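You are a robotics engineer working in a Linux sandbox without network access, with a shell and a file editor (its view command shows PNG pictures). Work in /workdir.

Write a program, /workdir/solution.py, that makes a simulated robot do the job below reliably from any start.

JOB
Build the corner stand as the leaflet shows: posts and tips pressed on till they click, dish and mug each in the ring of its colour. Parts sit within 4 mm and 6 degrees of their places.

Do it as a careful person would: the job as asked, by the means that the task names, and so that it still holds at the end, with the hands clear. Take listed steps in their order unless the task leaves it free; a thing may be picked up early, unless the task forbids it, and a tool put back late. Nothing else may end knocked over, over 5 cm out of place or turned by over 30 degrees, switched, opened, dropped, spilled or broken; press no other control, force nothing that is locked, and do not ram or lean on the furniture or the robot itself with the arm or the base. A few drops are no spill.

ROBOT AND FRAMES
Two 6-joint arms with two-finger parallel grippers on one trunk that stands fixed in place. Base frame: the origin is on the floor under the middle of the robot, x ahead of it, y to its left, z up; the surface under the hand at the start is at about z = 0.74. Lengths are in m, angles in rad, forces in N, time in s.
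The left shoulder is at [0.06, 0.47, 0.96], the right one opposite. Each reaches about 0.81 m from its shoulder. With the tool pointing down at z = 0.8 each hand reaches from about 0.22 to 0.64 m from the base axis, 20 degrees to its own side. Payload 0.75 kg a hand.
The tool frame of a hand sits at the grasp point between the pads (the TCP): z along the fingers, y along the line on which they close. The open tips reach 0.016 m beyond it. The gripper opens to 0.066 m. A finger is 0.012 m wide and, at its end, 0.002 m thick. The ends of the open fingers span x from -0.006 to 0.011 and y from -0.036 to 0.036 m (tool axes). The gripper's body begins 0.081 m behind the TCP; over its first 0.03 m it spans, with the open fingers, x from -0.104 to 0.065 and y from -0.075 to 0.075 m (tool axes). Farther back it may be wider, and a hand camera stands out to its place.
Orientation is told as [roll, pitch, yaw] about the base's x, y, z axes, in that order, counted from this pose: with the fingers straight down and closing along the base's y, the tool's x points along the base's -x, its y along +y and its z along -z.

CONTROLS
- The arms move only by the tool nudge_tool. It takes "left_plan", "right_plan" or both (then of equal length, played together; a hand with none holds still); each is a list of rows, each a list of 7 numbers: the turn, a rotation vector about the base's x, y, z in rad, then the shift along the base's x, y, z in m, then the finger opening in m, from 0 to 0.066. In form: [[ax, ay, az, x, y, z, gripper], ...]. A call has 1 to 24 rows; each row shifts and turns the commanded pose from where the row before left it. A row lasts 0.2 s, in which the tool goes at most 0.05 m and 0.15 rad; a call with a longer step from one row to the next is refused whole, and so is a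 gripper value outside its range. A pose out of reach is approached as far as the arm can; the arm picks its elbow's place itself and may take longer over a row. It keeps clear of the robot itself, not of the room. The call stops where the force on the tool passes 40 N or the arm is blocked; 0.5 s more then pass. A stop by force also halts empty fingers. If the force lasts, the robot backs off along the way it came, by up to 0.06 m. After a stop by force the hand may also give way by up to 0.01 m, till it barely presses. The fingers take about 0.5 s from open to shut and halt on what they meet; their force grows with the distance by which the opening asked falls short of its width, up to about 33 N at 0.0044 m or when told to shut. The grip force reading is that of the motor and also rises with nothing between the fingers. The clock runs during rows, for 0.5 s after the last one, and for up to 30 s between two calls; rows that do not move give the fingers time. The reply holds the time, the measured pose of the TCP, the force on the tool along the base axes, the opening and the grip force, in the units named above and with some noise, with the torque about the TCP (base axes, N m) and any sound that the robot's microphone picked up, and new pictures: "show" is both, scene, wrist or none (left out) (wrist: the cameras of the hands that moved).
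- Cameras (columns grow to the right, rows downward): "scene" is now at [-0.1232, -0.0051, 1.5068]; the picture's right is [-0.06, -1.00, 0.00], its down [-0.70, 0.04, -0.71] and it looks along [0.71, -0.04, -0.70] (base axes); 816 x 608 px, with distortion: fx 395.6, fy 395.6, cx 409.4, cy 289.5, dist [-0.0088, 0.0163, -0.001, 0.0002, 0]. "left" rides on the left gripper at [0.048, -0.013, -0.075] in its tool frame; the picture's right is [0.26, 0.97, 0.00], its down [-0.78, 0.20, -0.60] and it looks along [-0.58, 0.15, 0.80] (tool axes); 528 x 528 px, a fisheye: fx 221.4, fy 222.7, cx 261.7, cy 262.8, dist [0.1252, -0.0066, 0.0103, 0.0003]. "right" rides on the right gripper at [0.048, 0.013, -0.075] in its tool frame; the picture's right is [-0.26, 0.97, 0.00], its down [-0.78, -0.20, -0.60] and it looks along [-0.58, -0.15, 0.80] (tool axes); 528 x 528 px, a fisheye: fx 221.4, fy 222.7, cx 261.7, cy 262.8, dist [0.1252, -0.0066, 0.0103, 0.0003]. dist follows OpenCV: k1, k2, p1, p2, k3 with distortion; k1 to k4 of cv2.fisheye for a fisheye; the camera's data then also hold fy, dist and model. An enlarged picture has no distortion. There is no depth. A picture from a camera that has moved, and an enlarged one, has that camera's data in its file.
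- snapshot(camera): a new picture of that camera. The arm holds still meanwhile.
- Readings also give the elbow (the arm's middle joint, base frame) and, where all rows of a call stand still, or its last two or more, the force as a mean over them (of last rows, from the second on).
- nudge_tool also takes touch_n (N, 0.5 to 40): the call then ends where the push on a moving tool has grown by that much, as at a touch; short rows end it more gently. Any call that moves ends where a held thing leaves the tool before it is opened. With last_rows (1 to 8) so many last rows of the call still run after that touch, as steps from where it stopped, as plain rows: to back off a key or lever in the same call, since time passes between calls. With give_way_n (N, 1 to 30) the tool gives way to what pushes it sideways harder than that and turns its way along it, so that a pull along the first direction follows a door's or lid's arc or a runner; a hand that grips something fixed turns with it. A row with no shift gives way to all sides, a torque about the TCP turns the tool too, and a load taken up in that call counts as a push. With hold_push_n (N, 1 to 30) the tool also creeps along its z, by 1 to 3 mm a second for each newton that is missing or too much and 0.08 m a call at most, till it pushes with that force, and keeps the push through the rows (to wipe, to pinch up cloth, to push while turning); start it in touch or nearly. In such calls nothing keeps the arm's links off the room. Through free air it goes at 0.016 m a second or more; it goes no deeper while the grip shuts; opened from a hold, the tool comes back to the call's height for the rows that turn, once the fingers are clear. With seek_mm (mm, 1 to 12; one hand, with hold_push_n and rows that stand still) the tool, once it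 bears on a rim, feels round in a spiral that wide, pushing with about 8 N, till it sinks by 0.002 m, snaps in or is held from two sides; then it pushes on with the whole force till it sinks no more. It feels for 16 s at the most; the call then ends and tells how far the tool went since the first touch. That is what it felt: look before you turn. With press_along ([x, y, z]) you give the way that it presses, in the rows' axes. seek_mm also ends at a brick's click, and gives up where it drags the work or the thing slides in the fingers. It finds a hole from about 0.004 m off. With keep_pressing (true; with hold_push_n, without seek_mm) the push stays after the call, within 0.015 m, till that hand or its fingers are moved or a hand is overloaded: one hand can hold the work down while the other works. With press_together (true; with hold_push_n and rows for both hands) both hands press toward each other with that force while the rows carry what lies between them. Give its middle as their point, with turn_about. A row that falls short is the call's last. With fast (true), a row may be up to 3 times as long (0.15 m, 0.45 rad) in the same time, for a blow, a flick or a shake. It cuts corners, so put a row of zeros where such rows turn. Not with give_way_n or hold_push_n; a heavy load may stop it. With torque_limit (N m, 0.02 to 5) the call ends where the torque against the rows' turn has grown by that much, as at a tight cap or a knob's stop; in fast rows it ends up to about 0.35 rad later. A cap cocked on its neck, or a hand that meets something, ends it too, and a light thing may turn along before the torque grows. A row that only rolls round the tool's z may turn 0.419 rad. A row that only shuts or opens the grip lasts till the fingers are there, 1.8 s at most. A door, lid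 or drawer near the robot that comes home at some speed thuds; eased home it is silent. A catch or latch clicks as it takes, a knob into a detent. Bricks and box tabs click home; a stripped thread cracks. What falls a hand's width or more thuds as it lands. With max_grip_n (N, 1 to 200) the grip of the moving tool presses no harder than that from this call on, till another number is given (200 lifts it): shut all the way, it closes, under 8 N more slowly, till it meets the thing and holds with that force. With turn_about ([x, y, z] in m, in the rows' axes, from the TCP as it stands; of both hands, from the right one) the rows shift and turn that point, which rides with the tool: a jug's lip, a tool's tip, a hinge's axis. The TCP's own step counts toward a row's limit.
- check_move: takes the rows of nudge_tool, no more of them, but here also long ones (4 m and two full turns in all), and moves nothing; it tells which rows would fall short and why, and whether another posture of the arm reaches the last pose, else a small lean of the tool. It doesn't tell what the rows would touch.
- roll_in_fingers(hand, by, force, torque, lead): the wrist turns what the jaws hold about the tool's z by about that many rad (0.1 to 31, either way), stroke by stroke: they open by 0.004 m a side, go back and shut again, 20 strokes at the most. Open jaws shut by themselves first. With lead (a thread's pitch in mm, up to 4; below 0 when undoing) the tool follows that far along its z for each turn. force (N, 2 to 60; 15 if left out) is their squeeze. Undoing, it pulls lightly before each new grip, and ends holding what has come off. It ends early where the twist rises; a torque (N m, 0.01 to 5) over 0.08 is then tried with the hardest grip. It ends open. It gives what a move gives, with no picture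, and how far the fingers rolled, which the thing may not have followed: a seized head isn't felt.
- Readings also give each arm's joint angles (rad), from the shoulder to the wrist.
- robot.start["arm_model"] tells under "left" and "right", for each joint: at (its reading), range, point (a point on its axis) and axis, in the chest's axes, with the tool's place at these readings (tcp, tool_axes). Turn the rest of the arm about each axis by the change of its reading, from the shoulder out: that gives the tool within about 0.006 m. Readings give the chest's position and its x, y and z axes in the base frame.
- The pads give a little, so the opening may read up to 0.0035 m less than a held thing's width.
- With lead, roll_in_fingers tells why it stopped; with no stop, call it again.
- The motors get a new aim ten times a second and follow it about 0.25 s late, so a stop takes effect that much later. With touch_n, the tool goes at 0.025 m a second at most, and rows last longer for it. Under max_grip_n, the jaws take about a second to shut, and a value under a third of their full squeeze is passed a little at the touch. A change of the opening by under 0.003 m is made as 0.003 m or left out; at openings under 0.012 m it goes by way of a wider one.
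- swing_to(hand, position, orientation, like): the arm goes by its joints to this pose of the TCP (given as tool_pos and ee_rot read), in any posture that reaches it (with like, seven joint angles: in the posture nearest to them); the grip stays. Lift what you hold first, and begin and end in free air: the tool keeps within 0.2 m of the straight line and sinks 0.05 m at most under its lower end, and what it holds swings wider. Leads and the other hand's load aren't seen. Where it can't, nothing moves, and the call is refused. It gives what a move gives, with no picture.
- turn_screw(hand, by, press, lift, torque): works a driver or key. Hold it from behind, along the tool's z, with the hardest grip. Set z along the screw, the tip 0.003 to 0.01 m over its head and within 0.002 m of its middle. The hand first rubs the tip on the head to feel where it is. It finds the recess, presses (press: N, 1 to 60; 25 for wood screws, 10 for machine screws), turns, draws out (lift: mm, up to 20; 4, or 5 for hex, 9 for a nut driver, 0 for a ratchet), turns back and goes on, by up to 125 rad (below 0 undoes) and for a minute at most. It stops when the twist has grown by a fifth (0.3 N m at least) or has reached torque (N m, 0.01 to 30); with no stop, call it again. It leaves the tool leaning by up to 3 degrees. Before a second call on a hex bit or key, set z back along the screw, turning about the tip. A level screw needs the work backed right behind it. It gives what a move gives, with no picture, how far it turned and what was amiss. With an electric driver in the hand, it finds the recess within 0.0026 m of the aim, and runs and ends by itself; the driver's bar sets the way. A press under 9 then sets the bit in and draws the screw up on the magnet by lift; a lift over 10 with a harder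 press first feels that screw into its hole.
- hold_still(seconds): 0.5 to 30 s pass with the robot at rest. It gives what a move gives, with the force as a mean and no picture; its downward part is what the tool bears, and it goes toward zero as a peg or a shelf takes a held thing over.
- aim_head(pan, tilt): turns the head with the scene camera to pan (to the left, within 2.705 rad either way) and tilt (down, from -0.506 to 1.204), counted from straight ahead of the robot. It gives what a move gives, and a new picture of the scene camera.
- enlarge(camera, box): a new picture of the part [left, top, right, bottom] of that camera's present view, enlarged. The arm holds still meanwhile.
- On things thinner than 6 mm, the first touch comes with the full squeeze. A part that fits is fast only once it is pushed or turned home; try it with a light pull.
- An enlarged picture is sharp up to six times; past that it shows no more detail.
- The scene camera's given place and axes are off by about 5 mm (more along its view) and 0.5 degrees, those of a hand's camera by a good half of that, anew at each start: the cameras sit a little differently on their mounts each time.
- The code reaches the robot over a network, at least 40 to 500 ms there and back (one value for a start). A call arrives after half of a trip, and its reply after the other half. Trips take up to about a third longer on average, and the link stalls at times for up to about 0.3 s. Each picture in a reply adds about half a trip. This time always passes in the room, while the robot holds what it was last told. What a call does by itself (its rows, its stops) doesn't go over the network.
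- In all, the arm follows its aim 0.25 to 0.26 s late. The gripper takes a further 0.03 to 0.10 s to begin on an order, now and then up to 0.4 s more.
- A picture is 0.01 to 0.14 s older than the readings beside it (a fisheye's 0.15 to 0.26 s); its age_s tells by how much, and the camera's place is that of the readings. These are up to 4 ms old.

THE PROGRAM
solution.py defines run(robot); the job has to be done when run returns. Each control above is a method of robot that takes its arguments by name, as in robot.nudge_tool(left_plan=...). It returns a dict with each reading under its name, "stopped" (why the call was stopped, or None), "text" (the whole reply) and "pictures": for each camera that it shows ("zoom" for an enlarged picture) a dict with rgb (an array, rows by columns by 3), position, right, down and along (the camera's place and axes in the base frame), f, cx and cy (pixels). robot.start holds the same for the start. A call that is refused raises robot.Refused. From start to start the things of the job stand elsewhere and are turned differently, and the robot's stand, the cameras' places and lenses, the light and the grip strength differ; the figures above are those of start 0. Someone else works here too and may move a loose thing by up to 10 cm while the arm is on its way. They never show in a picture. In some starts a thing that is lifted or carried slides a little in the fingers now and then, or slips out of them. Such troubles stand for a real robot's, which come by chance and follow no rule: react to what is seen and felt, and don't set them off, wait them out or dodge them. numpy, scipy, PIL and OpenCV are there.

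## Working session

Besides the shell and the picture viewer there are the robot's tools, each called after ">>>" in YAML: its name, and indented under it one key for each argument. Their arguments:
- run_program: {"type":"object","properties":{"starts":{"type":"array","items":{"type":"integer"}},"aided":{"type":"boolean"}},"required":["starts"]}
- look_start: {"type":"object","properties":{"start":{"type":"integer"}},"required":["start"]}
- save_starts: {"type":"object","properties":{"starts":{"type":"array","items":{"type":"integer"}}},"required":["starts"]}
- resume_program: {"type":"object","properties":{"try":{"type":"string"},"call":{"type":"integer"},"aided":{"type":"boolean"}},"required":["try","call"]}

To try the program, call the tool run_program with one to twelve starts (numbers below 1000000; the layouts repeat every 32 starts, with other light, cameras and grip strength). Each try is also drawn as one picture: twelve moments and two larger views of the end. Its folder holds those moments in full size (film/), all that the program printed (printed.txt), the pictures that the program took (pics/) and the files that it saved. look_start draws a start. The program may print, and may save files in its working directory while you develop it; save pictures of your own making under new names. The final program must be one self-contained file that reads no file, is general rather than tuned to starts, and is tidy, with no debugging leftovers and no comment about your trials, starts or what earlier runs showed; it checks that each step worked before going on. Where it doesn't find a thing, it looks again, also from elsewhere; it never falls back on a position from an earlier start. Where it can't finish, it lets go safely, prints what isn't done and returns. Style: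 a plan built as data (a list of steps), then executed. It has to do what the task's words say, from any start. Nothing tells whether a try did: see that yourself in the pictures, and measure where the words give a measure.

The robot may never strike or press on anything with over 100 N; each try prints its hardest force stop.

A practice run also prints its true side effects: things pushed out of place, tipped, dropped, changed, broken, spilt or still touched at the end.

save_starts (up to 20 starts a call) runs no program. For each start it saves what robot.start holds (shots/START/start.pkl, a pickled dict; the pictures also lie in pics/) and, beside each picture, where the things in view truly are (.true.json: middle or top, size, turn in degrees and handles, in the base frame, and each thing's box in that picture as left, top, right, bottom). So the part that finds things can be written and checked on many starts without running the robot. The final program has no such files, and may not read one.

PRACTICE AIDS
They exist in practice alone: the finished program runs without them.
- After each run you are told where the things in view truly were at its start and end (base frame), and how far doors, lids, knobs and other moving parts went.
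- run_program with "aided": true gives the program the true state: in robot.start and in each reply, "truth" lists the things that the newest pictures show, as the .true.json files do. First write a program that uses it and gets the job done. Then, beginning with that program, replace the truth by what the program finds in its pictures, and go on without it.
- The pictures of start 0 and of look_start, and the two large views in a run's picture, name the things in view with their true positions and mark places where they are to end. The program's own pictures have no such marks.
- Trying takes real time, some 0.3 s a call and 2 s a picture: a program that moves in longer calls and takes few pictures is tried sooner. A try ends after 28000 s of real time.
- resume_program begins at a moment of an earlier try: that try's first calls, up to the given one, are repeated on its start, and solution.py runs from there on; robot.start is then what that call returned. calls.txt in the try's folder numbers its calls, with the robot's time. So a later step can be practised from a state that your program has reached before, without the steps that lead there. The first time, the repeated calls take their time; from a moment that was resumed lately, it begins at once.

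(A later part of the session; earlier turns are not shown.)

```bash
cd /workdir && cat src/d_vision.py
```

```text
# ----------------------------------------------------------------------------
# Pictures, and fitting the models' edges to them
# ----------------------------------------------------------------------------

def camera_pose(picture):
    u, _, v = np.linalg.svd(np.array([picture["right"], picture["down"], picture["along"]], float).T)
    return pose(picture["position"], u @ v)


def features(rgb):
    """Brightness, orange against blue and green, on the scale of LOOKS."""
    red, green, blue = np.moveaxis(rgb.astype(np.float32), -1, 0)
    total = red + green + blue + 30
    return np.stack([0.12 * np.log(total / 3), (red - blue) / total,
                     (green - (red + blue) / 2) / total], -1).astype(np.float32)


def sample(image, pixels):
    flat = np.asarray(pixels, np.float32).reshape(-1, 2)
    grid = np.resize(flat, (len(flat) // 1024 + 1, 1024, 2))
    values = cv2.remap(image, grid, None, cv2.INTER_LINEAR, borderMode=cv2.BORDER_REPLICATE)
    return values.reshape(-1, *image.shape[2:])[:len(flat)].reshape(*np.shape(pixels)[:-1], *image.shape[2:])


class View:
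    """A picture taken by a camera that sits at `mount` on `rig` (anything with a pose)."""

    def __init__(self, picture, rig, mount=np.eye(4)):
        self.rig, self.mount = rig, mount
        self.focal = np.array([picture["f"], picture.get("fy", picture["f"])], float)
        self.middle = np.array([picture["cx"], picture["cy"]], float)
        self.model, self.dist = picture.get("model"), picture.get("dist")
        self.rgb = picture["rgb"]
        self.size = np.array(self.rgb.shape[1::-1])
        self.features, self.blurs = features(self.rgb), {}

    @property
    def pose(self):
        return self.rig.pose @ self.mount

    @property
    def eye(self):
        return self.pose[:3, 3]

    def project(self, points):
        p = apply(inv(self.pose), points)
        off_axis = np.hypot(p[..., :1], p[..., 1:2])
        if self.model == "fisheye":
            angle = np.arctan2(off_axis, p[..., 2:])
            xy = unit(p[..., :2]) * angle * np.polyval([*self.dist[::-1], 1], angle ** 2)
        else:
            xy = p[..., :2] / np.maximum(p[..., 2:], 1e-4)
            if self.model:
                k1, k2, p1, p2, k3 = self.dist
                r2 = np.minimum((xy ** 2).sum(-1, keepdims=True), 4.0)
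                xy = xy * (np.polyval([k3, k2, k1, 1], r2) + 2 * xy @ [[p2], [p1]]) + r2 * [p2, p1]
        return xy * self.focal + self.middle

    def rays(self, pixels):
        pixels = np.asarray(pixels, float)
        xy = ((pixels - self.middle) / self.focal).reshape(-1, 2)
        if self.model == "fisheye":
            angles = np.linspace(0, 1.7, 600)
            angle = np.interp(norm(xy, axis=1), angles * np.polyval([*self.dist[::-1], 1], angles ** 2), angles)
            local = np.c_[unit(xy) * np.sin(angle)[:, None], np.cos(angle)]
        else:
            if self.model:
                xy = cv2.undistortPoints(xy[:, None], np.eye(3), np.array(self.dist, float))[:, 0]
            local = unit(np.c_[xy, np.ones(len(xy))])
        return (local @ self.pose[:3, :3].T).reshape(*pixels.shape[:-1], 3)

    def on_level(self, pixels, z):
        rays = self.rays(pixels)
        return self.eye + rays * (z - self.eye[2]) / rays[..., 2:]

    def shows(self, pixels, border=4):
        inside = ((pixels > border) & (pixels < self.size - 1 - border)).all(-1)
        if self.model == "fisheye":
            inside &= norm(pixels - self.middle, axis=-1) < 275
        return inside

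    def blurred(self, blur):
        if blur not in self.blurs:
            self.blurs[blur] = cv2.GaussianBlur(self.features, (0, 0), blur)
        return self.blurs[blur]

    def scale_at(self, point):
        """About how many pixels a metre takes at that point."""
        return self.focal[0] / norm(point - self.eye)


class Edges:
    """The points of a thing's edges at which a view should show a change of colour."""

    def __init__(self, view, thing, things, spacing=5.0):
        self.view, self.thing = view, thing
        eye, scale = view.eye, view.scale_at(thing.centre)
        pieces = [piece for solid in thing.solids
                  for piece in solid.edges(apply(inv(thing.pose), eye), max(spacing / scale, 0.0006))]
        local, along = (np.vstack(part) for part in zip(*pieces))
        points, along = apply(thing.pose, local), along @ thing.pose[:3, :3].T
        shown = view.shows(view.project(points)) & ((points - eye) @ view.pose[:3, 2] > 0.005)
        local, points, along = local[shown], points[shown], along[shown]
        depth = norm(points - eye, axis=1)
        across = unit(np.cross(points - eye, along))
        steps = np.array([-2.5 / scale - 0.0003, -0.0003, 0.0003, 2.5 / scale + 0.0003])
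        beside = points + steps[:, None, None] * across
        reach, material, owner = (a.reshape(4, -1) for a in cast(things, eye, unit(beside - eye).reshape(-1, 3)))
        change = LOOK[material[2]] - LOOK[material[1]]
        front = np.argmin(reach[1:3], axis=0) + 1, np.arange(len(points))
        keep = ((owner[front] == things.index(thing)) & (abs(reach[front] - depth) < 0.004)
                & (material[0] == material[1]) & (material[2] == material[3]) & (norm(change, axis=1) > 0.05)
                & (material != MATERIAL["robot"]).all(0) & (material != MATERIAL["room"]).all(0))
        self.local, self.change = local[keep], change[keep]
        self.pixels = view.project(points[keep])
        tangent = unit(view.project(points[keep] + 1e-4 * along[keep]) - self.pixels)
        self.normals = tangent[:, ::-1] * [1, -1]
        side = view.project(points[keep] + 1e-4 * across[keep]) - self.pixels
        self.normals *= np.sign((side * self.normals).sum(1, keepdims=True))
        self.found = np.zeros(len(self.local), bool)
        self.targets = self.pixels

    def search(self, reach):
        """Looks up to `reach` pixels across each edge for the change of colour."""
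        if not len(self.local):
            return
        offsets = np.arange(-reach - 4, reach + 4.1, 0.5)
        line = self.pixels[:, None] + offsets[:, None] * self.normals[:, None]
        tangent = (self.normals[:, ::-1] * [1, -1])[:, None]
        strip = np.mean([sample(self.view.features, line + k * tangent) for k in (-1.5, 0, 1.5)], axis=0)
        slope = 2 * gaussian_filter1d(np.einsum("ijk,ik->ij", strip, unit(self.change)), 2.0, axis=1, order=1)
        peak = (slope >= np.roll(slope, 1, 1)) & (slope > np.roll(slope, -1, 1)) & (abs(offsets) <= reach)
        expected = norm(self.change, axis=1, keepdims=True) / 4
        merit = np.where(peak, np.minimum(slope / expected, 1.2) * np.exp(-(offsets / (1.3 * reach)) ** 2), 0)
        best, rows = merit.argmax(1).clip(1, len(offsets) - 2), np.arange(len(slope))
        before, top, after = (slope[rows, best + k] for k in (-1, 0, 1))
        offset = offsets[best] + 0.25 * (before - after) / np.minimum(before - 2 * top + after, -1e-9)
        self.found = (merit[rows, best] > 0) & (top > np.maximum(0.15 * expected[:, 0], 0.004))
        self.targets = self.pixels + np.where(self.found, offset, 0)[:, None] * self.normals

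    def errors(self):
        return ((self.targets - self.view.project(apply(self.thing.pose, self.local))) * self.normals).sum(1)

    def support(self, tolerance=1.5):
        """How many of the points lie on an edge of the picture."""
        return int((self.found & (abs(self.errors()) < tolerance)).sum())

    def contrast(self, pixels, blur, some=slice(None)):
        """For each set of places of the points: how much of the change of colour is there, 1 at best."""
        image, across, change = self.view.blurred(blur), 2 * blur * self.normals[some], self.change[some]
        rise = ((sample(image, pixels + across) - sample(image, pixels - across)) * change).sum(-1)
        return np.clip(2 * rise / (change ** 2).sum(-1), -0.5, 1).mean(-1)

    def motion(self, body):
        """How the points move in the picture with a twist of a body."""
        points = apply(self.thing.pose, self.local)
        here = self.view.project(points)
        shift = np.stack([self.view.project(points + 1e-5 * axis) - here for axis in np.eye(3)], -1) / 1e-5
        sign = self.thing.moves_with(body) - (body is self.view.rig)
        return sign * np.concatenate([shift, np.cross((points - body.pose[:3, 3])[:, None], shift)], -1)

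    def slopes(self, free):
        """How the errors fall with a twist of each free body."""
        return np.hstack([np.einsum("ij,ijk->ik", self.normals, self.motion(body)) for body in free])


def all_edges(views, things, subjects, spacing=5.0):
    edges = [Edges(view, thing, things, spacing) for view in views for thing in subjects]
    return [e for e in edges if len(e.local)]


def hunt(views, things, subjects, body, covariance):
    """Tries many likely twists of a body, and applies the one that lays the edges best on the pictures."""
    edges = all_edges(views, things, subjects)
    if not edges:
        return np.zeros(6)
    some = slice(None, None, sum(len(e.local) for e in edges) // 200 + 1)
    root = np.linalg.cholesky(covariance)
    motions = [e.motion(body)[some] @ root for e in edges]
    shares = np.array([len(m) for m in motions]) / sum(len(m) for m in motions)
    random, best = np.random.default_rng(0), np.zeros((1, 6))
    for width, count in ((1.3, 4000), (0.45, 2000), (0.2, 1000), (0.1, 1000)):
        tries = np.vstack([best, np.resize(best, (count, 6)) + width * random.standard_normal((count, 6))])
        score = -0.004 * (tries ** 2).sum(1)
        for e, motion, share in zip(edges, motions, shares):
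            blur = int(np.clip(width * np.median(norm(motion, axis=(1, 2))) / 5, 1, 6))
            score += share * e.contrast(e.pixels[some] + np.einsum("ijk,nk->nij", motion, tries), blur, some)
        best = tries[np.argsort(-score)[:25]]
    move_body(body, root @ best[0], things)
    return root @ best[0]


def scan(view, kind, attitudes, floors, within):
    """Poses, best first, at which a thing resting on one of the floors would fit the picture."""
    pixels = np.mgrid[0:view.size[0]:3, 0:view.size[1]:3].reshape(2, -1).T
    rays = view.rays(pixels)
    depth, material, _ = cast(floors, view.eye, rays)
    spots = view.eye + rays * np.minimum(depth, 9)[:, None]
    usable = np.flatnonzero(view.shows(pixels) & within(spots))
    patches = np.c_[pixels // (0.3 * view.focal), material][usable]
    found = []
    for patch in np.unique(patches, axis=0):
        places = spots[usable[(patches == patch).all(1)]]
        middle = places.mean(0)
        backdrop = Thing("floor", pose(middle), [box((-2, 2), (-2, 2), (-0.02, 0), list(LOOKS)[int(patch[2])])])
        for attitude in attitudes:
            thing = Thing(kind, pose(middle) @ attitude)
            edges = Edges(view, thing, [thing, backdrop])
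            if len(edges.local) < 10:
                continue
            points, shifts = apply(thing.pose, edges.local), places - middle
            for count, keep in ((10, len(shifts) // 25 + 10), (60, 60)):
                some = slice(None, None, max(1, len(points) // count))
                scores = edges.contrast(view.project(points[some] + shifts[:, None]), 1, some)
                order = np.argsort(-scores)[:keep]
                shifts, scores = shifts[order], scores[order]
            found += [(score, shifted(thing.pose, shift)) for score, shift in zip(scores, shifts)]
    return sorted(found, key=lambda item: -item[0])


def spread(shift, tilt, height=None, yaw=None):
    """The covariance of a twist."""
    return np.diag(np.array([shift, shift, shift if height is None else height,
                             tilt, tilt, tilt if yaw is None else yaw]) ** 2)


def move_body(body, twist, things):
    """Twists a body, and with it what it holds."""
    before = body.pose
    body.pose = twisted(before, twist)
    for thing in things:
        if thing is not body and thing.moves_with(body):
            thing.pose = body.pose @ inv(before) @ thing.pose


def fit(views, things, subjects, priors, reaches=(10, 6, 4, 3), gone=None):
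    """Moves the bodies in `priors` (body: covariance) till the subjects' edges lie on the pictures.

    `gone` tells how far some bodies already are from their priors. Returns the edges and the covariance.
    """
    free = list(priors)
    firmness = block_diag(*[inv(priors[body]) for body in free])
    moved = np.concatenate([(gone or {}).get(body, np.zeros(6)) for body in free])
    for reach in reaches:
        edges = all_edges(views, things, subjects)
        for e in edges:
            e.search(reach)
        slopes = [e.slopes(free) for e in edges]
        for width in (0.6 * reach, 0.35 * reach, 0.25 * reach):
            normal, pull = firmness.copy(), -firmness @ moved
            for e, slope in zip(edges, slopes):
                noise = np.hypot(1.0, 0.00025 * e.view.scale_at(e.thing.centre))
                errors = e.errors()
                weight = e.found / (1 + (errors / width) ** 2) ** 2 / noise ** 2
                normal += slope.T @ (weight[:, None] * slope)
                pull += slope.T @ (weight * errors)
            step = np.linalg.solve(normal, pull)
            moved = moved + step
            for body, twist in zip(free, step.reshape(-1, 6)):
                move_body(body, twist, things)
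    covariance = inv(normal)
    return edges, {body: covariance[6 * k:6 * k + 6, 6 * k:6 * k + 6] for k, body in enumerate(free)}
```

```bash
cd /workdir && cat src/e_arm.py
```

```text
# ----------------------------------------------------------------------------
# The arms
# ----------------------------------------------------------------------------

OPEN = 0.066
SLACK = np.array([1.4, 11.0, 5.0, 2.2, 2.8, 1.8]) * 1e-3  # half of each joint's friction band, rad
STIFFNESS = np.array([43.0, 265.0, 227.0, 10.0, 37.0, 10.4])  # of each joint's motor, N m per rad
ROW_SHIFT, ROW_TURN, MAX_ROWS = 0.045, 0.135, 24


class Trouble(Exception):
    """A step did not go as planned."""


def hand_axes(heading, lean, roll=0.0):
    """The tool's axes with the fingers leaning from straight down toward a heading."""
    return turn(heading * UP) @ turn((0, -lean, 0)) @ FINGERS_DOWN @ turn(roll * UP)


class Arm:
    """One arm. Its `pose` is where the tool truly is: the readings, corrected by what the cameras saw."""

    def __init__(self, robot, name):
        self.robot, self.name = robot, name
        self.side = 1 if name == "left" else -1
        model, chest = robot.start["arm_model"][name], np.array(robot.start["chest position"])
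        self.zero, self.limits, self.points, self.axes = (
            np.delete(np.array(model[key], float), 2, 0) for key in ("at", "range", "point", "axis"))
        self.points += chest
        u, _, v = np.linalg.svd(np.array(model["tool_axes"], float).T)
        self.zero_pose = pose(model["tcp"] + chest, u @ v)
        self.shoulder = self.points[1]
        self.wrist = apply(inv(self.zero_pose), self.points[4])
        self.span = norm(self.points[2] - self.points[1]) + norm(self.points[4] - self.points[2])
        self.mount = inv(self.zero_pose) @ camera_pose(robot.start["pictures"][name])
        # Errors of the readings: in the joints, in the tool's frame, and one that wanders as the arm moves.
        self.error = np.zeros(18)
        self.wander = spread(0.0012, 0.007)
        self.covariance = block_diag(np.diag(np.array([0.025, 0.01, 0.015, 0.06, 0.03, 0.03]) ** 2),
                                     spread(0.003, 0.012), self.wander)
        self.slack, self.opening, self.joints = np.zeros(6), OPEN, self.zero
        self.hand = Thing("hand", np.eye(4), hand_solids(self.side, OPEN))
        self.links = Thing("links", np.eye(4), self.hand.solids)
        self.held = None
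        self.read(robot.start)
        self.aim, self.sag = self.joints, np.zeros(6)

    @property
    def pose(self):
        return self.hand.pose

    def chain(self, joints):
        """The tool's pose by the readings alone, and each joint's point and axis."""
        carried, points, axes = np.eye(4), [], []
        for point, axis, angle in zip(self.points, self.axes, joints - self.zero):
            points.append(apply(carried, point))
            axes.append(carried[:3, :3] @ axis)
            spin = turn(unit(axis) * angle)
            carried = carried @ pose(point - spin @ point, spin)
        return carried @ self.zero_pose, np.array(points), np.array(axes)

    def jacobian(self, joints):
        tool, points, axes = self.chain(joints)
        return np.vstack([np.cross(axes, tool[:3, 3] - points).T, axes.T])

    def read_pose(self, joints):
        return self.chain(joints)[0]

    def true_pose(self, joints):
        in_joints, in_tool, wandering = self.error.reshape(3, 6)
        return twisted(self.read_pose(joints + in_joints) @ twisted(np.eye(4), in_tool), wandering)

    def solve(self, goal, joints, forward):
        for _ in range(40):
            miss = twist_between(forward(joints), goal)
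            if abs(miss).max() < 1e-5:
                break
            jacobian = self.jacobian(joints)
            step = np.linalg.solve(jacobian.T @ jacobian + 1e-5 * np.eye(6), jacobian.T @ miss)
            joints = joints + step * min(1, 0.3 / abs(step).max())
        return joints

    def stretch(self, frame):
        """How far the wrist is from the shoulder with the tool at that pose."""
        return norm(apply(frame, self.wrist) - self.shoulder)

    def heading(self, point):
        return np.arctan2(point[1] - self.shoulder[1], point[0] - self.shoulder[0])

    def read(self, reply):
        self.reply = reply
        reading = pose(self.reading("tool_pos"),
                       Rotation.from_euler("xyz", self.reading("ee_rot")).as_matrix() @ FINGERS_DOWN)
        joints = self.solve(reading, np.delete(self.reading("joint angles"), 2), self.read_pose)
        kept = np.exp(-norm(joints - self.joints) / 1.0)
        fade = np.r_[np.ones(12), np.full(6, kept)]
        self.error = fade * self.error
        self.covariance = np.outer(fade, fade) * self.covariance
        self.covariance[12:, 12:] += (1 - kept ** 2) * self.wander
        self.joints, self.gap = joints, float(self.reading("finger_gap"))
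        before, self.hand.pose = self.pose, self.true_pose(joints)
        if self.held:
            self.held.pose = self.pose @ inv(before) @ self.held.pose
        self.hand.reshape(hand_solids(self.side, self.gap))
        self.links.reshape(link_solids(self.chain(joints + self.error[:6])[1]))

    def reading(self, name):
        return np.array(self.reply[f"{self.name}_{name}"], float)

    def error_slopes(self):
        axes = self.pose[:3, :3]
        return np.hstack([self.jacobian(self.joints + self.error[:6]), block_diag(axes, axes), np.eye(6)])

    def doubt(self):
        """The covariance of the tool's true pose."""
        slopes = self.error_slopes()
        return slopes @ self.covariance @ slopes.T + spread(0.0002, 0.001)

    def learn(self, doubt_after):
        """Takes over a pose of the hand that was found in a picture."""
        slopes, doubt = self.error_slopes(), self.doubt()
        gain = self.covariance @ slopes.T @ inv(doubt)
        for _ in range(3):
            self.error = self.error + gain @ twist_between(self.true_pose(self.joints), self.pose)
        self.error[12:] += twist_between(self.true_pose(self.joints), self.pose)
        self.covariance = self.covariance - gain @ (doubt - doubt_after) @ gain.T

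    def play(self, aims, free=True, **options):
        """Leads the motors' aim through a list of joint angles; tells whether all of it was played."""
        rows, before = [], self.joints
        for aim in aims:
            twist = twist_between(self.read_pose(self.aim), self.read_pose(aim))
            count = int(max(norm(twist[:3]) / ROW_SHIFT, norm(twist[3:]) / ROW_TURN)) + 1
            rows += [[*map(float, np.roll(twist / count, 3)), float(self.opening)]] * count
            self.aim = aim
        for first in range(0, len(rows), MAX_ROWS):
            self.read(self.robot.nudge_tool(**{f"{self.name}_plan": rows[first:first + MAX_ROWS]}, **options))
            if self.reply["stopped"] or any("out of reach" in key for key in self.reply):
                self.aim, self.slack = self.joints + self.sag + self.strain(), np.zeros(6)
                return False
        if free:
            lag, moved = self.aim - self.joints - self.sag, self.joints - before
            sliding = moved * self.slack > 0.002
            excess = lag - np.where(sliding, self.slack * SLACK, np.clip(lag, -SLACK, SLACK))
            self.sag = self.sag + excess * (1.0 if norm(moved) > 0.15 else 0.5)
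        return True

    def strain(self):
        """How far the motors' aim lies beyond the joints, going by the force that is read."""
        return -self.jacobian(self.joints).T @ np.r_[self.reading("ft_force"), self.reading("torque")] / STIFFNESS

    def aims_along(self, path):
        """The aims that lead through a list of joint angles, with each joint's friction band taken up."""
        aims, joints = [], self.joints
        for target in path:
            self.slack = np.where(abs(target - joints) > 2e-4, np.sign(target - joints), self.slack)
            aims.append(target + self.sag + self.slack * SLACK)
            joints = target
        return aims

    def line(self, goal, joints, stride=0.03):
        """Joint angles along the straight line to a true pose."""
        start = self.true_pose(joints)
        twist = twist_between(start, goal)
        count = int(max(norm(twist[:3]) / stride, norm(twist[3:]) / 0.09)) + 1
        path = []
        for share in np.arange(1, count + 1) / count:
            joints = self.solve(twisted(start, share * twist), joints, self.true_pose)
            path.append(joints)
        return path

    def follow(self, path, **options):
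        """Goes through a list of joint angles and comes to rest gently."""
        last = path[-2] if len(path) > 1 else self.joints
        path = path[:-1] + [last + share * (path[-1] - last) for share in (0.6, 0.9, 1.0)]
        return self.play(self.aims_along(path), **options)

    def move(self, *goals, stride=0.03, **options):
        path = [self.joints]
        for goal in goals:
            path += self.line(goal, path[-1], stride)
        return self.follow(path[1:], **options)

    def jacobian_at(self, point):
        """The Jacobian of a point of the tool."""
        jacobian = self.jacobian(self.joints + self.error[:6])
        jacobian[:3] += np.cross(jacobian[3:].T, self.pose[:3, :3] @ point).T
        return jacobian

    def settle(self, goal, point=np.zeros(3), across=0.0007, height=0.002, angle=0.02, tries=6):
        """Brings a point of the tool to where it would be at the goal; tells whether it got there."""
        tolerance = np.array([across, across, height, angle, angle, angle])
        for attempt in range(tries + 1):
            miss = twist_between(self.pose @ pose(point), goal @ pose(point))
            arrived = norm(miss[:2]) < across and (abs(miss) < tolerance).all()
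            if arrived or attempt == tries:
                return arrived
            step = self.least_step(self.jacobian_at(point) / tolerance[:, None], miss / tolerance)
            start, (aim,) = self.aim, self.aims_along([self.joints + step])
            aim = np.where(step == 0, start, aim)
            self.play([start + share * (aim - start) for share in (0.6, 0.9, 1.0)])

    def least_step(self, jacobian, miss):
        """The joints' step for a small miss; a joint turns back through its friction band only if it must."""
        best = None
        for still in itertools.product((False, True), repeat=2):
            moving = ~np.array([False, *still, False, False, False])
            step = np.zeros(6)
            step[moving] = np.linalg.lstsq(jacobian[:, moving], miss, rcond=None)[0]
            scatter = moving * (0.0003 + 0.15 * abs(step) + 0.1 * SLACK * abs(np.sign(step) - self.slack))
            cost = norm(jacobian @ step - miss) ** 2 + norm(jacobian * scatter) ** 2
            if best is None or cost < best[0]:
                best = cost, step
        return best[1]

    def bear(self, goal, point, force, rows=4):
        """Holds the tool at the goal and pushes with a force that acts at a point of the tool."""
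        joints = self.solve(goal, self.joints, self.true_pose)
        jacobian = self.jacobian_at(point)
        self.slack = np.sign(np.linalg.solve(jacobian, np.r_[force, 0, 0, 0]))
        start, aim = self.aim, joints + self.sag + self.slack * SLACK + jacobian[:3].T @ force / STIFFNESS
        return self.play([start + share * (aim - start) for share in np.arange(1, rows + 1) / rows], free=False)

    def grip(self, opening, **options):
        self.opening = opening
        return self.play([self.aim], free=False, **options)
```

```bash
cd /workdir && cat dev/shapes_dev.py dev/core.py dev/t8.py
```

```text
G0=dict(R=0.14,slab=0.020,bev=0.0005,inset=0.0003,pa=0.014,pb=0.1225,pegr=0.005,pegh=0.012,pegc=0.0016,
  postr=0.009,fer=0.012,wood=0.086,pinr=0.0045,pinc=0.0015,
  sR=0.14,sin=0.0001,s0=0.008,sf=0.012,st=0.024,wall=0.003,ringh=0.006,bx=0.063,bi=0.031,bo=0.034,gx=0.062,gi=0.0265,go=0.0295,
  t0=0.009,tz1=0.010,t2=0.010,tz2=0.016,t3=0.0075,
  dr=0.028,di=0.025,df=0.004,mr=0.024,mi=0.0215,mf=0.005)
def sector(radius, inset=0.0, n=12):
    a=np.linspace(0,np.pi/2,n+1); pts=np.vstack([[0,0],radius*np.c_[np.cos(a),np.sin(a)]])
    if inset:
        d=unit(np.roll(pts,-1,0)-pts); nrm=np.c_[-d[:,1],d[:,0]]; m=np.roll(nrm,1,0)
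        pts=pts+inset*(nrm+m)/(1+(nrm*m).sum(1))[:,None]
    return pts
def sides(outline,z,trim=0.006):
    p=level(outline,z); o=p[0]; a,b=p[1],p[-1]; arc=p[1:].copy()
    arc[0]+=trim*unit(arc[1]-arc[0]); arc[-1]+=trim*unit(arc[-2]-arc[-1])
    return [np.array([o+trim*unit(a-o),a-trim*unit(a-o)]),arc,np.array([b-trim*unit(b-o),o+trim*unit(b-o)])]
def make_shapes(G):
    g=type('g',(),G)
    pegs=[(g.pa,g.pa),(g.pb,g.pa),(g.pa,g.pb)]
    def peg(c,z,r,h,ch,m): return Lathe([(r,z,m),(r,z+h-ch,m),(r-ch,z+h,m),(0,z+h,m)],c)
    n=G.get('n',12)
    o=sector(g.R,g.inset,n); oi=sector(g.R,g.bev,n)
    S={}
    S['base']=[Block(np.vstack([level(o,g.feet),level(o,g.slab-g.bev)]),'marble',sides(o,g.slab-g.bev)+sides(o,g.feet))]+[peg(c,g.slab,g.pegr,g.pegh,g.pegc,'steel') for c in pegs]
    S['post']=[Lathe([(0,0,'ferrule'),(g.postr,0,'ferrule'),(g.postr,g.fer,'ferrule'),(g.postr,g.wood,'bamboo'),(g.pinr,g.wood,'bamboo'),(g.pinr,0.094-g.pinc,'steel'),(g.pinr-g.pinc,0.094,'steel'),(0,0.094,'steel')])]
    o=sector(g.sR,g.sin,n); oi=sector(g.sR,g.wall,n)
    for name,col,c,ri,ro,sr,top in (('soap shelf','blue',g.bx,g.bi,g.bo,0.005,0.029),('mug shelf','green',g.gx,g.gi,g.go,0.004,0.026)):
        S[name]=[Block(np.vstack([level(o,g.s0),level(o,g.st)]),'white',sides(o,g.s0)+sides(o,g.st),Block(np.vstack([level(oi,g.sf),level(oi,g.st+0.05)]),'white')),
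                 Lathe([(ro,g.sf,col),(ro,g.sf+g.ringh,col),(ri,g.sf+g.ringh,col),(ri,g.sf,col)],(c,c))]
        S[name]+=[Lathe([(0,0,'white'),(0.01,0,'white'),(0.01,g.sf+0.003,'white'),(sr,g.sf+0.003,'white'),(sr,top,'white'),(0,top,'white')],p) for p in pegs]
    S['tip']=[Lathe([(r,z,'bamboo') for r,z in [(0,0),(g.t0,0),(g.t0,g.tz1),(g.t2,g.tz2),(g.t3,0.022),(0,0.022)]])]
    S['dish']=[Lathe([(r,z,'blue') for r,z in [(0,0),(g.dr,0),(g.dr,0.024),(g.di,0.024),(g.di,g.df),(0,g.df)]])]
    S['mug']=[Lathe([(r,z,'green') for r,z in [(0,0),(g.mr,0),(g.mr,0.075),(g.mi,0.075),(g.mi,g.mf),(0,g.mf)]])]
    rr=np.array([[sx*(0.17-0.012)+0.012*np.cos(a+k*np.pi/2),sy*(0.095-0.012)+0.012*np.sin(a+k*np.pi/2)] for k,(sx,sy) in enumerate(((1,1),(-1,1),(-1,-1),(1,-1))) for a in (0,np.pi/4,np.pi/2)])
    lines=lambda z:[level(rr[[k,(k+1)%12]],z) for k in (2,5,8,11)]
    S['tray']=[Block(np.vstack([level(rr,0),level(rr,0.011)]),'tray',lines(0.001)+lines(0.010),Block(np.vstack([level(rr*[0.975,0.955],0.005),level(rr*[0.975,0.955],0.06)]),'tray'))]
    S['table']=[box((0.2,1.05),(-0.8,0.9),(-0.03,0),'table')]
    S['pin']=[Lathe([(0.005,0,'tray'),(0.005,0.009,'tray'),(0,0.009,'tray')])]
    f=np.array([(g.lrun,g.lw,0.265),(0,g.lw,g.lz),(0,-g.lw,g.lz),(g.lrun,-g.lw,0.265)])
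    S['leaflet']=[Block(np.vstack([f,f+(0.003,0,0)]),'paper',[f])]
    return S
def finger_solids(gap, material):
    solids=[]
    for side in (-1,1):
        tip,root=(np.array([(x,side*(gap/2+y),z) for x in xs for y in ys]) for xs,ys,z in
                  (((-0.0015,0.0082),(0.0005,0.0023),0.0155),((-0.0138,0.0156),(0.0037,0.017),-0.02)))
        solids.append(Block(np.vstack([tip,root]),material,[np.array([root[3],tip[3],tip[2],tip[0],root[0]])]))
    return solids
def hand_solids(side, gap):
    roots=[Block([(x,s*(gap/2+y),z) for xs,ys,z in (((-0.014,0.016),(0.0037,0.018),-0.02),((-0.029,0.029),(0.006,0.028),-0.05),((-0.029,0.029),(0.007,0.029),-0.08)) for x in xs for y in ys],'robot') for s in (-1,1)]
    y=-0.013*side
    return finger_solids(gap,'robot')+roots+[box((-0.02,0.02),(-0.076,0.076),(-0.108,-0.079),'robot'),box((-0.035,0.035),(-0.038,0.038),(-0.23,-0.09),'robot'),
        box((-0.115,-0.035),(-0.024,0.024),(-0.147,-0.098),'robot'),box((0.04,0.066),(y-0.012,y+0.012),(-0.095,-0.07),'robot')]
G0.update(slab=0.018,inset=0.0,pa=0.014,pb=0.1235,pegh=0.0125,fer=0.011,wood=0.087,pinr=0.0042,pinc=0.001,sin=-0.0008,s0=0.0088,sf=0.0116,st=0.0234,bx=0.0637,gx=0.0637,bi=0.0302,bo=0.0336,gi=0.0261,go=0.0295,t0=0.0092,tz1=0.0085,t2=0.0102,tz2=0.015,t3=0.0076,dr=0.0272)
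G0.update(slab=0.020,feet=0.002,pegh=0.012,wood=0.0855,lrun=0.13,lw=0.21,lz=0.002,mr=0.024)
SHAPES=make_shapes(G0)
def link_solids(points):
    cube=np.array(list(itertools.product((-1,1),repeat=3)))
    return [Block(np.vstack([a+r*cube,b+r*cube]),'robot') for a,b,r in ((points[1],points[2],0.035),(points[2],points[4],0.032))]
import glob,pickle,json,os,sys
sys.path.insert(0,'/workdir/dev')
for _f in ['src/a_geom.py','src/b_solids.py','dev/shapes_dev.py','src/d_vision.py','src/e_arm.py']:
    exec(compile(open('/workdir/'+_f).read(),_f,'exec'))
from devlib import load, Rec
from mont import mont
np.set_printoptions(precision=4, suppress=True, linewidth=170)
class Rig:
    def __init__(s,p): s.pose=p
def truth_things(ts):
    out=[Thing('table',flat_pose(0,0,0.74))]
    for t in ts:
        n=t['name']; c=np.array(t['centre']); z=c[2]-t['size'][2]/2; yaw=np.radians(t['yaw']-90)
        k={'marble stand base':'base','bamboo post':'post','post tip':'tip','round soap dish':'dish','tooth mug':'mug','black shelf tray':'tray','black post tray':'tray'}.get(n,n)
        if 'leaflet' in n: out.append(Thing('leaflet',flat_pose(c[0],c[1],0.74,np.radians(t['yaw']+90))@pose((-0.0965,0,0)))); continue
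        if k not in SHAPES: continue
        if t['tilt']==0: z=t['foot_top_z'][0]
        P=flat_pose(c[0],c[1],z,yaw)
        if k in('base','soap shelf','mug shelf'): P=P@pose((-0.07,-0.07,0))
        out.append(Thing(k,P))
    return out
def draw(view,edges,scale=1):
    im=cv2.resize(view.rgb,None,fx=scale,fy=scale,interpolation=cv2.INTER_CUBIC) if scale!=1 else view.rgb.copy()
    for e in edges:
        if e.view is not view or not len(e.local): continue
        px=view.project(apply(e.thing.pose,e.local)); ok=e.found&(abs(e.errors())<1.5)
        for p,o in zip(px,ok):
            q=((p+0.5)*scale-0.5)*16
            cv2.circle(im,(int(q[0]),int(q[1])),18,(0,255,255) if o else (255,0,0),-1,cv2.LINE_AA,4)
    return im
def calibrate(groups, keys, rounds=6, G=None):
    """groups: list of (views, things, subjects, priors)"""
    from scipy.spatial import cKDTree
    G=dict(G or G0)
    def setshapes(G):
        S=make_shapes(G)
        for _,things,_,_ in groups:
            for t in things:
                if t.kind in S: t.reshape(S[t.kind])
        return S
    for rd in range(rounds):
        setshapes(G); reach=[8,6,4,3,3,3,3,3,3,3][rd]
        H=np.eye(len(keys))/0.003**2; g=np.zeros(len(keys)); tot=[0,0,0]
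        SS=[make_shapes({**G,k:G[k]+2e-5}) for k in keys]
        for views,things,subjects,priors in groups:
            E,_=fit(views,things,subjects,priors,(reach,reach)); free=list(priors)
            Js=[];Jg=[];w=[];er=[]
            for e in E:
                eye=apply(inv(e.thing.pose),e.view.eye); sp=max(5/e.view.scale_at(e.thing.centre),0.0006)
                base=e.view.project(apply(e.thing.pose,e.local)); cols=[]
                for S in SS:
                    P=np.vstack([p for s in S[e.thing.kind] for p,_ in s.edges(eye,sp)])
                    d,i=cKDTree(P).query(e.local); c=((e.view.project(apply(e.thing.pose,P[i]))-base)*e.normals).sum(1)/2e-5
                    cols.append(np.where(d<1e-4,c,0))
                Jg.append(np.array(cols).T); Js.append(e.slopes(free)); r=e.errors(); er.append(r); w.append(e.found/(1+(r/(0.4*reach))**2)**2)
                tot[0]+=len(r); tot[1]+=e.support(); tot[2]+=(np.minimum(abs(r),1.5)*e.found).sum()
            Js,Jg,w,er=np.vstack(Js),np.vstack(Jg),np.concatenate(w),np.concatenate(er)
            A=Js.T@(w[:,None]*Js)+block_diag(*[inv(priors[b]) for b in free]); B=Js.T@(w[:,None]*Jg); Ai=inv(A)
            H+=Jg.T@(w[:,None]*Jg)-B.T@Ai@B; g+=Jg.T@(w*er)-B.T@Ai@(Js.T@(w*er))
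        st=np.linalg.solve(H,g)
        for k,s in zip(keys,st): G[k]+=s
        print(rd,tot[0],tot[1],'mean err %.3f'%(tot[2]/tot[0]))
    setshapes(G)
    print(' '.join('%s=%.2f(%.2f)'%(k,G[k]*1e3,s*1e3) for k,s in zip(keys,np.sqrt(np.diag(inv(H))))))
    return G
import sys,time; sys.path.insert(0,'/workdir/dev')
from core import *
def within(p): return (p[:,0]>0.22)&(p[:,0]<0.85)&(abs(p[:,1]-0.05)<0.6)&(p[:,2]>0.73)
def yaws(kind,angles): 
    m=Thing(kind,np.eye(4)).middle*[1,1,0] if kind!='leaflet' else np.zeros(3)
    return [flat_pose(0,0,0,a)@pose(-m) for a in angles]
def match(edges):
    n=sum(len(e.local) for e in edges)
    return (sum(e.contrast(e.view.project(apply(e.thing.pose,e.local)),1)*len(e.local) for e in edges)/max(n,1), sum(e.support() for e in edges)/max(n,1), n)
for s in map(int,sys.argv[1:]):
    L=load(f'/workdir/runs/014_start{s}/log.pkl'); head=Rig(camera_pose(L[3][2]['pictures']['scene']))
    full=View(L[3][2]['pictures']['scene'],head); zooms=[View(L[i][2]['pictures']['zoom'],head) for i in(4,5)]
    truth=truth_things(L[3][2]['truth'])
    things=[Thing('table',flat_pose(0,0,0.74))]; out=[]
    for kind,count,views,angles in (('tray',2,[full],np.radians(np.arange(0,180,6))),('leaflet',1,[full],np.radians(np.arange(-20,21,4))),('base',1,[full],np.radians(np.arange(0,360,10))),
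        ('soap shelf',1,[full],np.radians(np.arange(0,360,10))),('mug shelf',1,[full],np.radians(np.arange(0,360,10))),('post',6,zooms,[0]),('mug',1,zooms,[0]),('dish',1,zooms,[0]),('tip',3,zooms,[0])):
        t0=time.time(); floors=[t for t in things if t.kind in('table','tray')]
        C=sorted([c for v in views for c in scan(v,kind,yaws(kind,angles),floors,within)],key=lambda c:-c[0]); t1=time.time(); tried=[]; res=[]
        for sc,frame in C:
            t=Thing(kind,frame)
            if any(norm(t.centre-c)<max(0.3*t.size,0.012) for c in tried): continue
            tried.append(t.centre)
            vs=zooms+[full]*(kind=='leaflet')
            E,_=fit(vs,things+[t],[t],{t:spread(0.005,1e-4,1e-4,0.08 if len(angles)>1 else 1e-4)},(10,6,4,3) if len(angles)>1 else (5,3,3))
            d=min([norm((u.centre-t.centre)[:2]) for u in truth if u.kind==kind]+[9])
            res.append((match(E),sc,d,t))
            if len(tried)>=count+3: break
        res.sort(key=lambda r:-r[0][0])
        things+=[r[3] for r in res[:count]]
        print(s,kind,'%.1f %.1f'%(t1-t0,time.time()-t1),' '.join('%s%.2f/%.2f/%.2f(%d)'%('' if r[2]<0.02 else 'X',r[1],r[0][0],r[0][1],min(r[2]*1e3,99)) for r in res[max(0,count-2):count+2]))
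```

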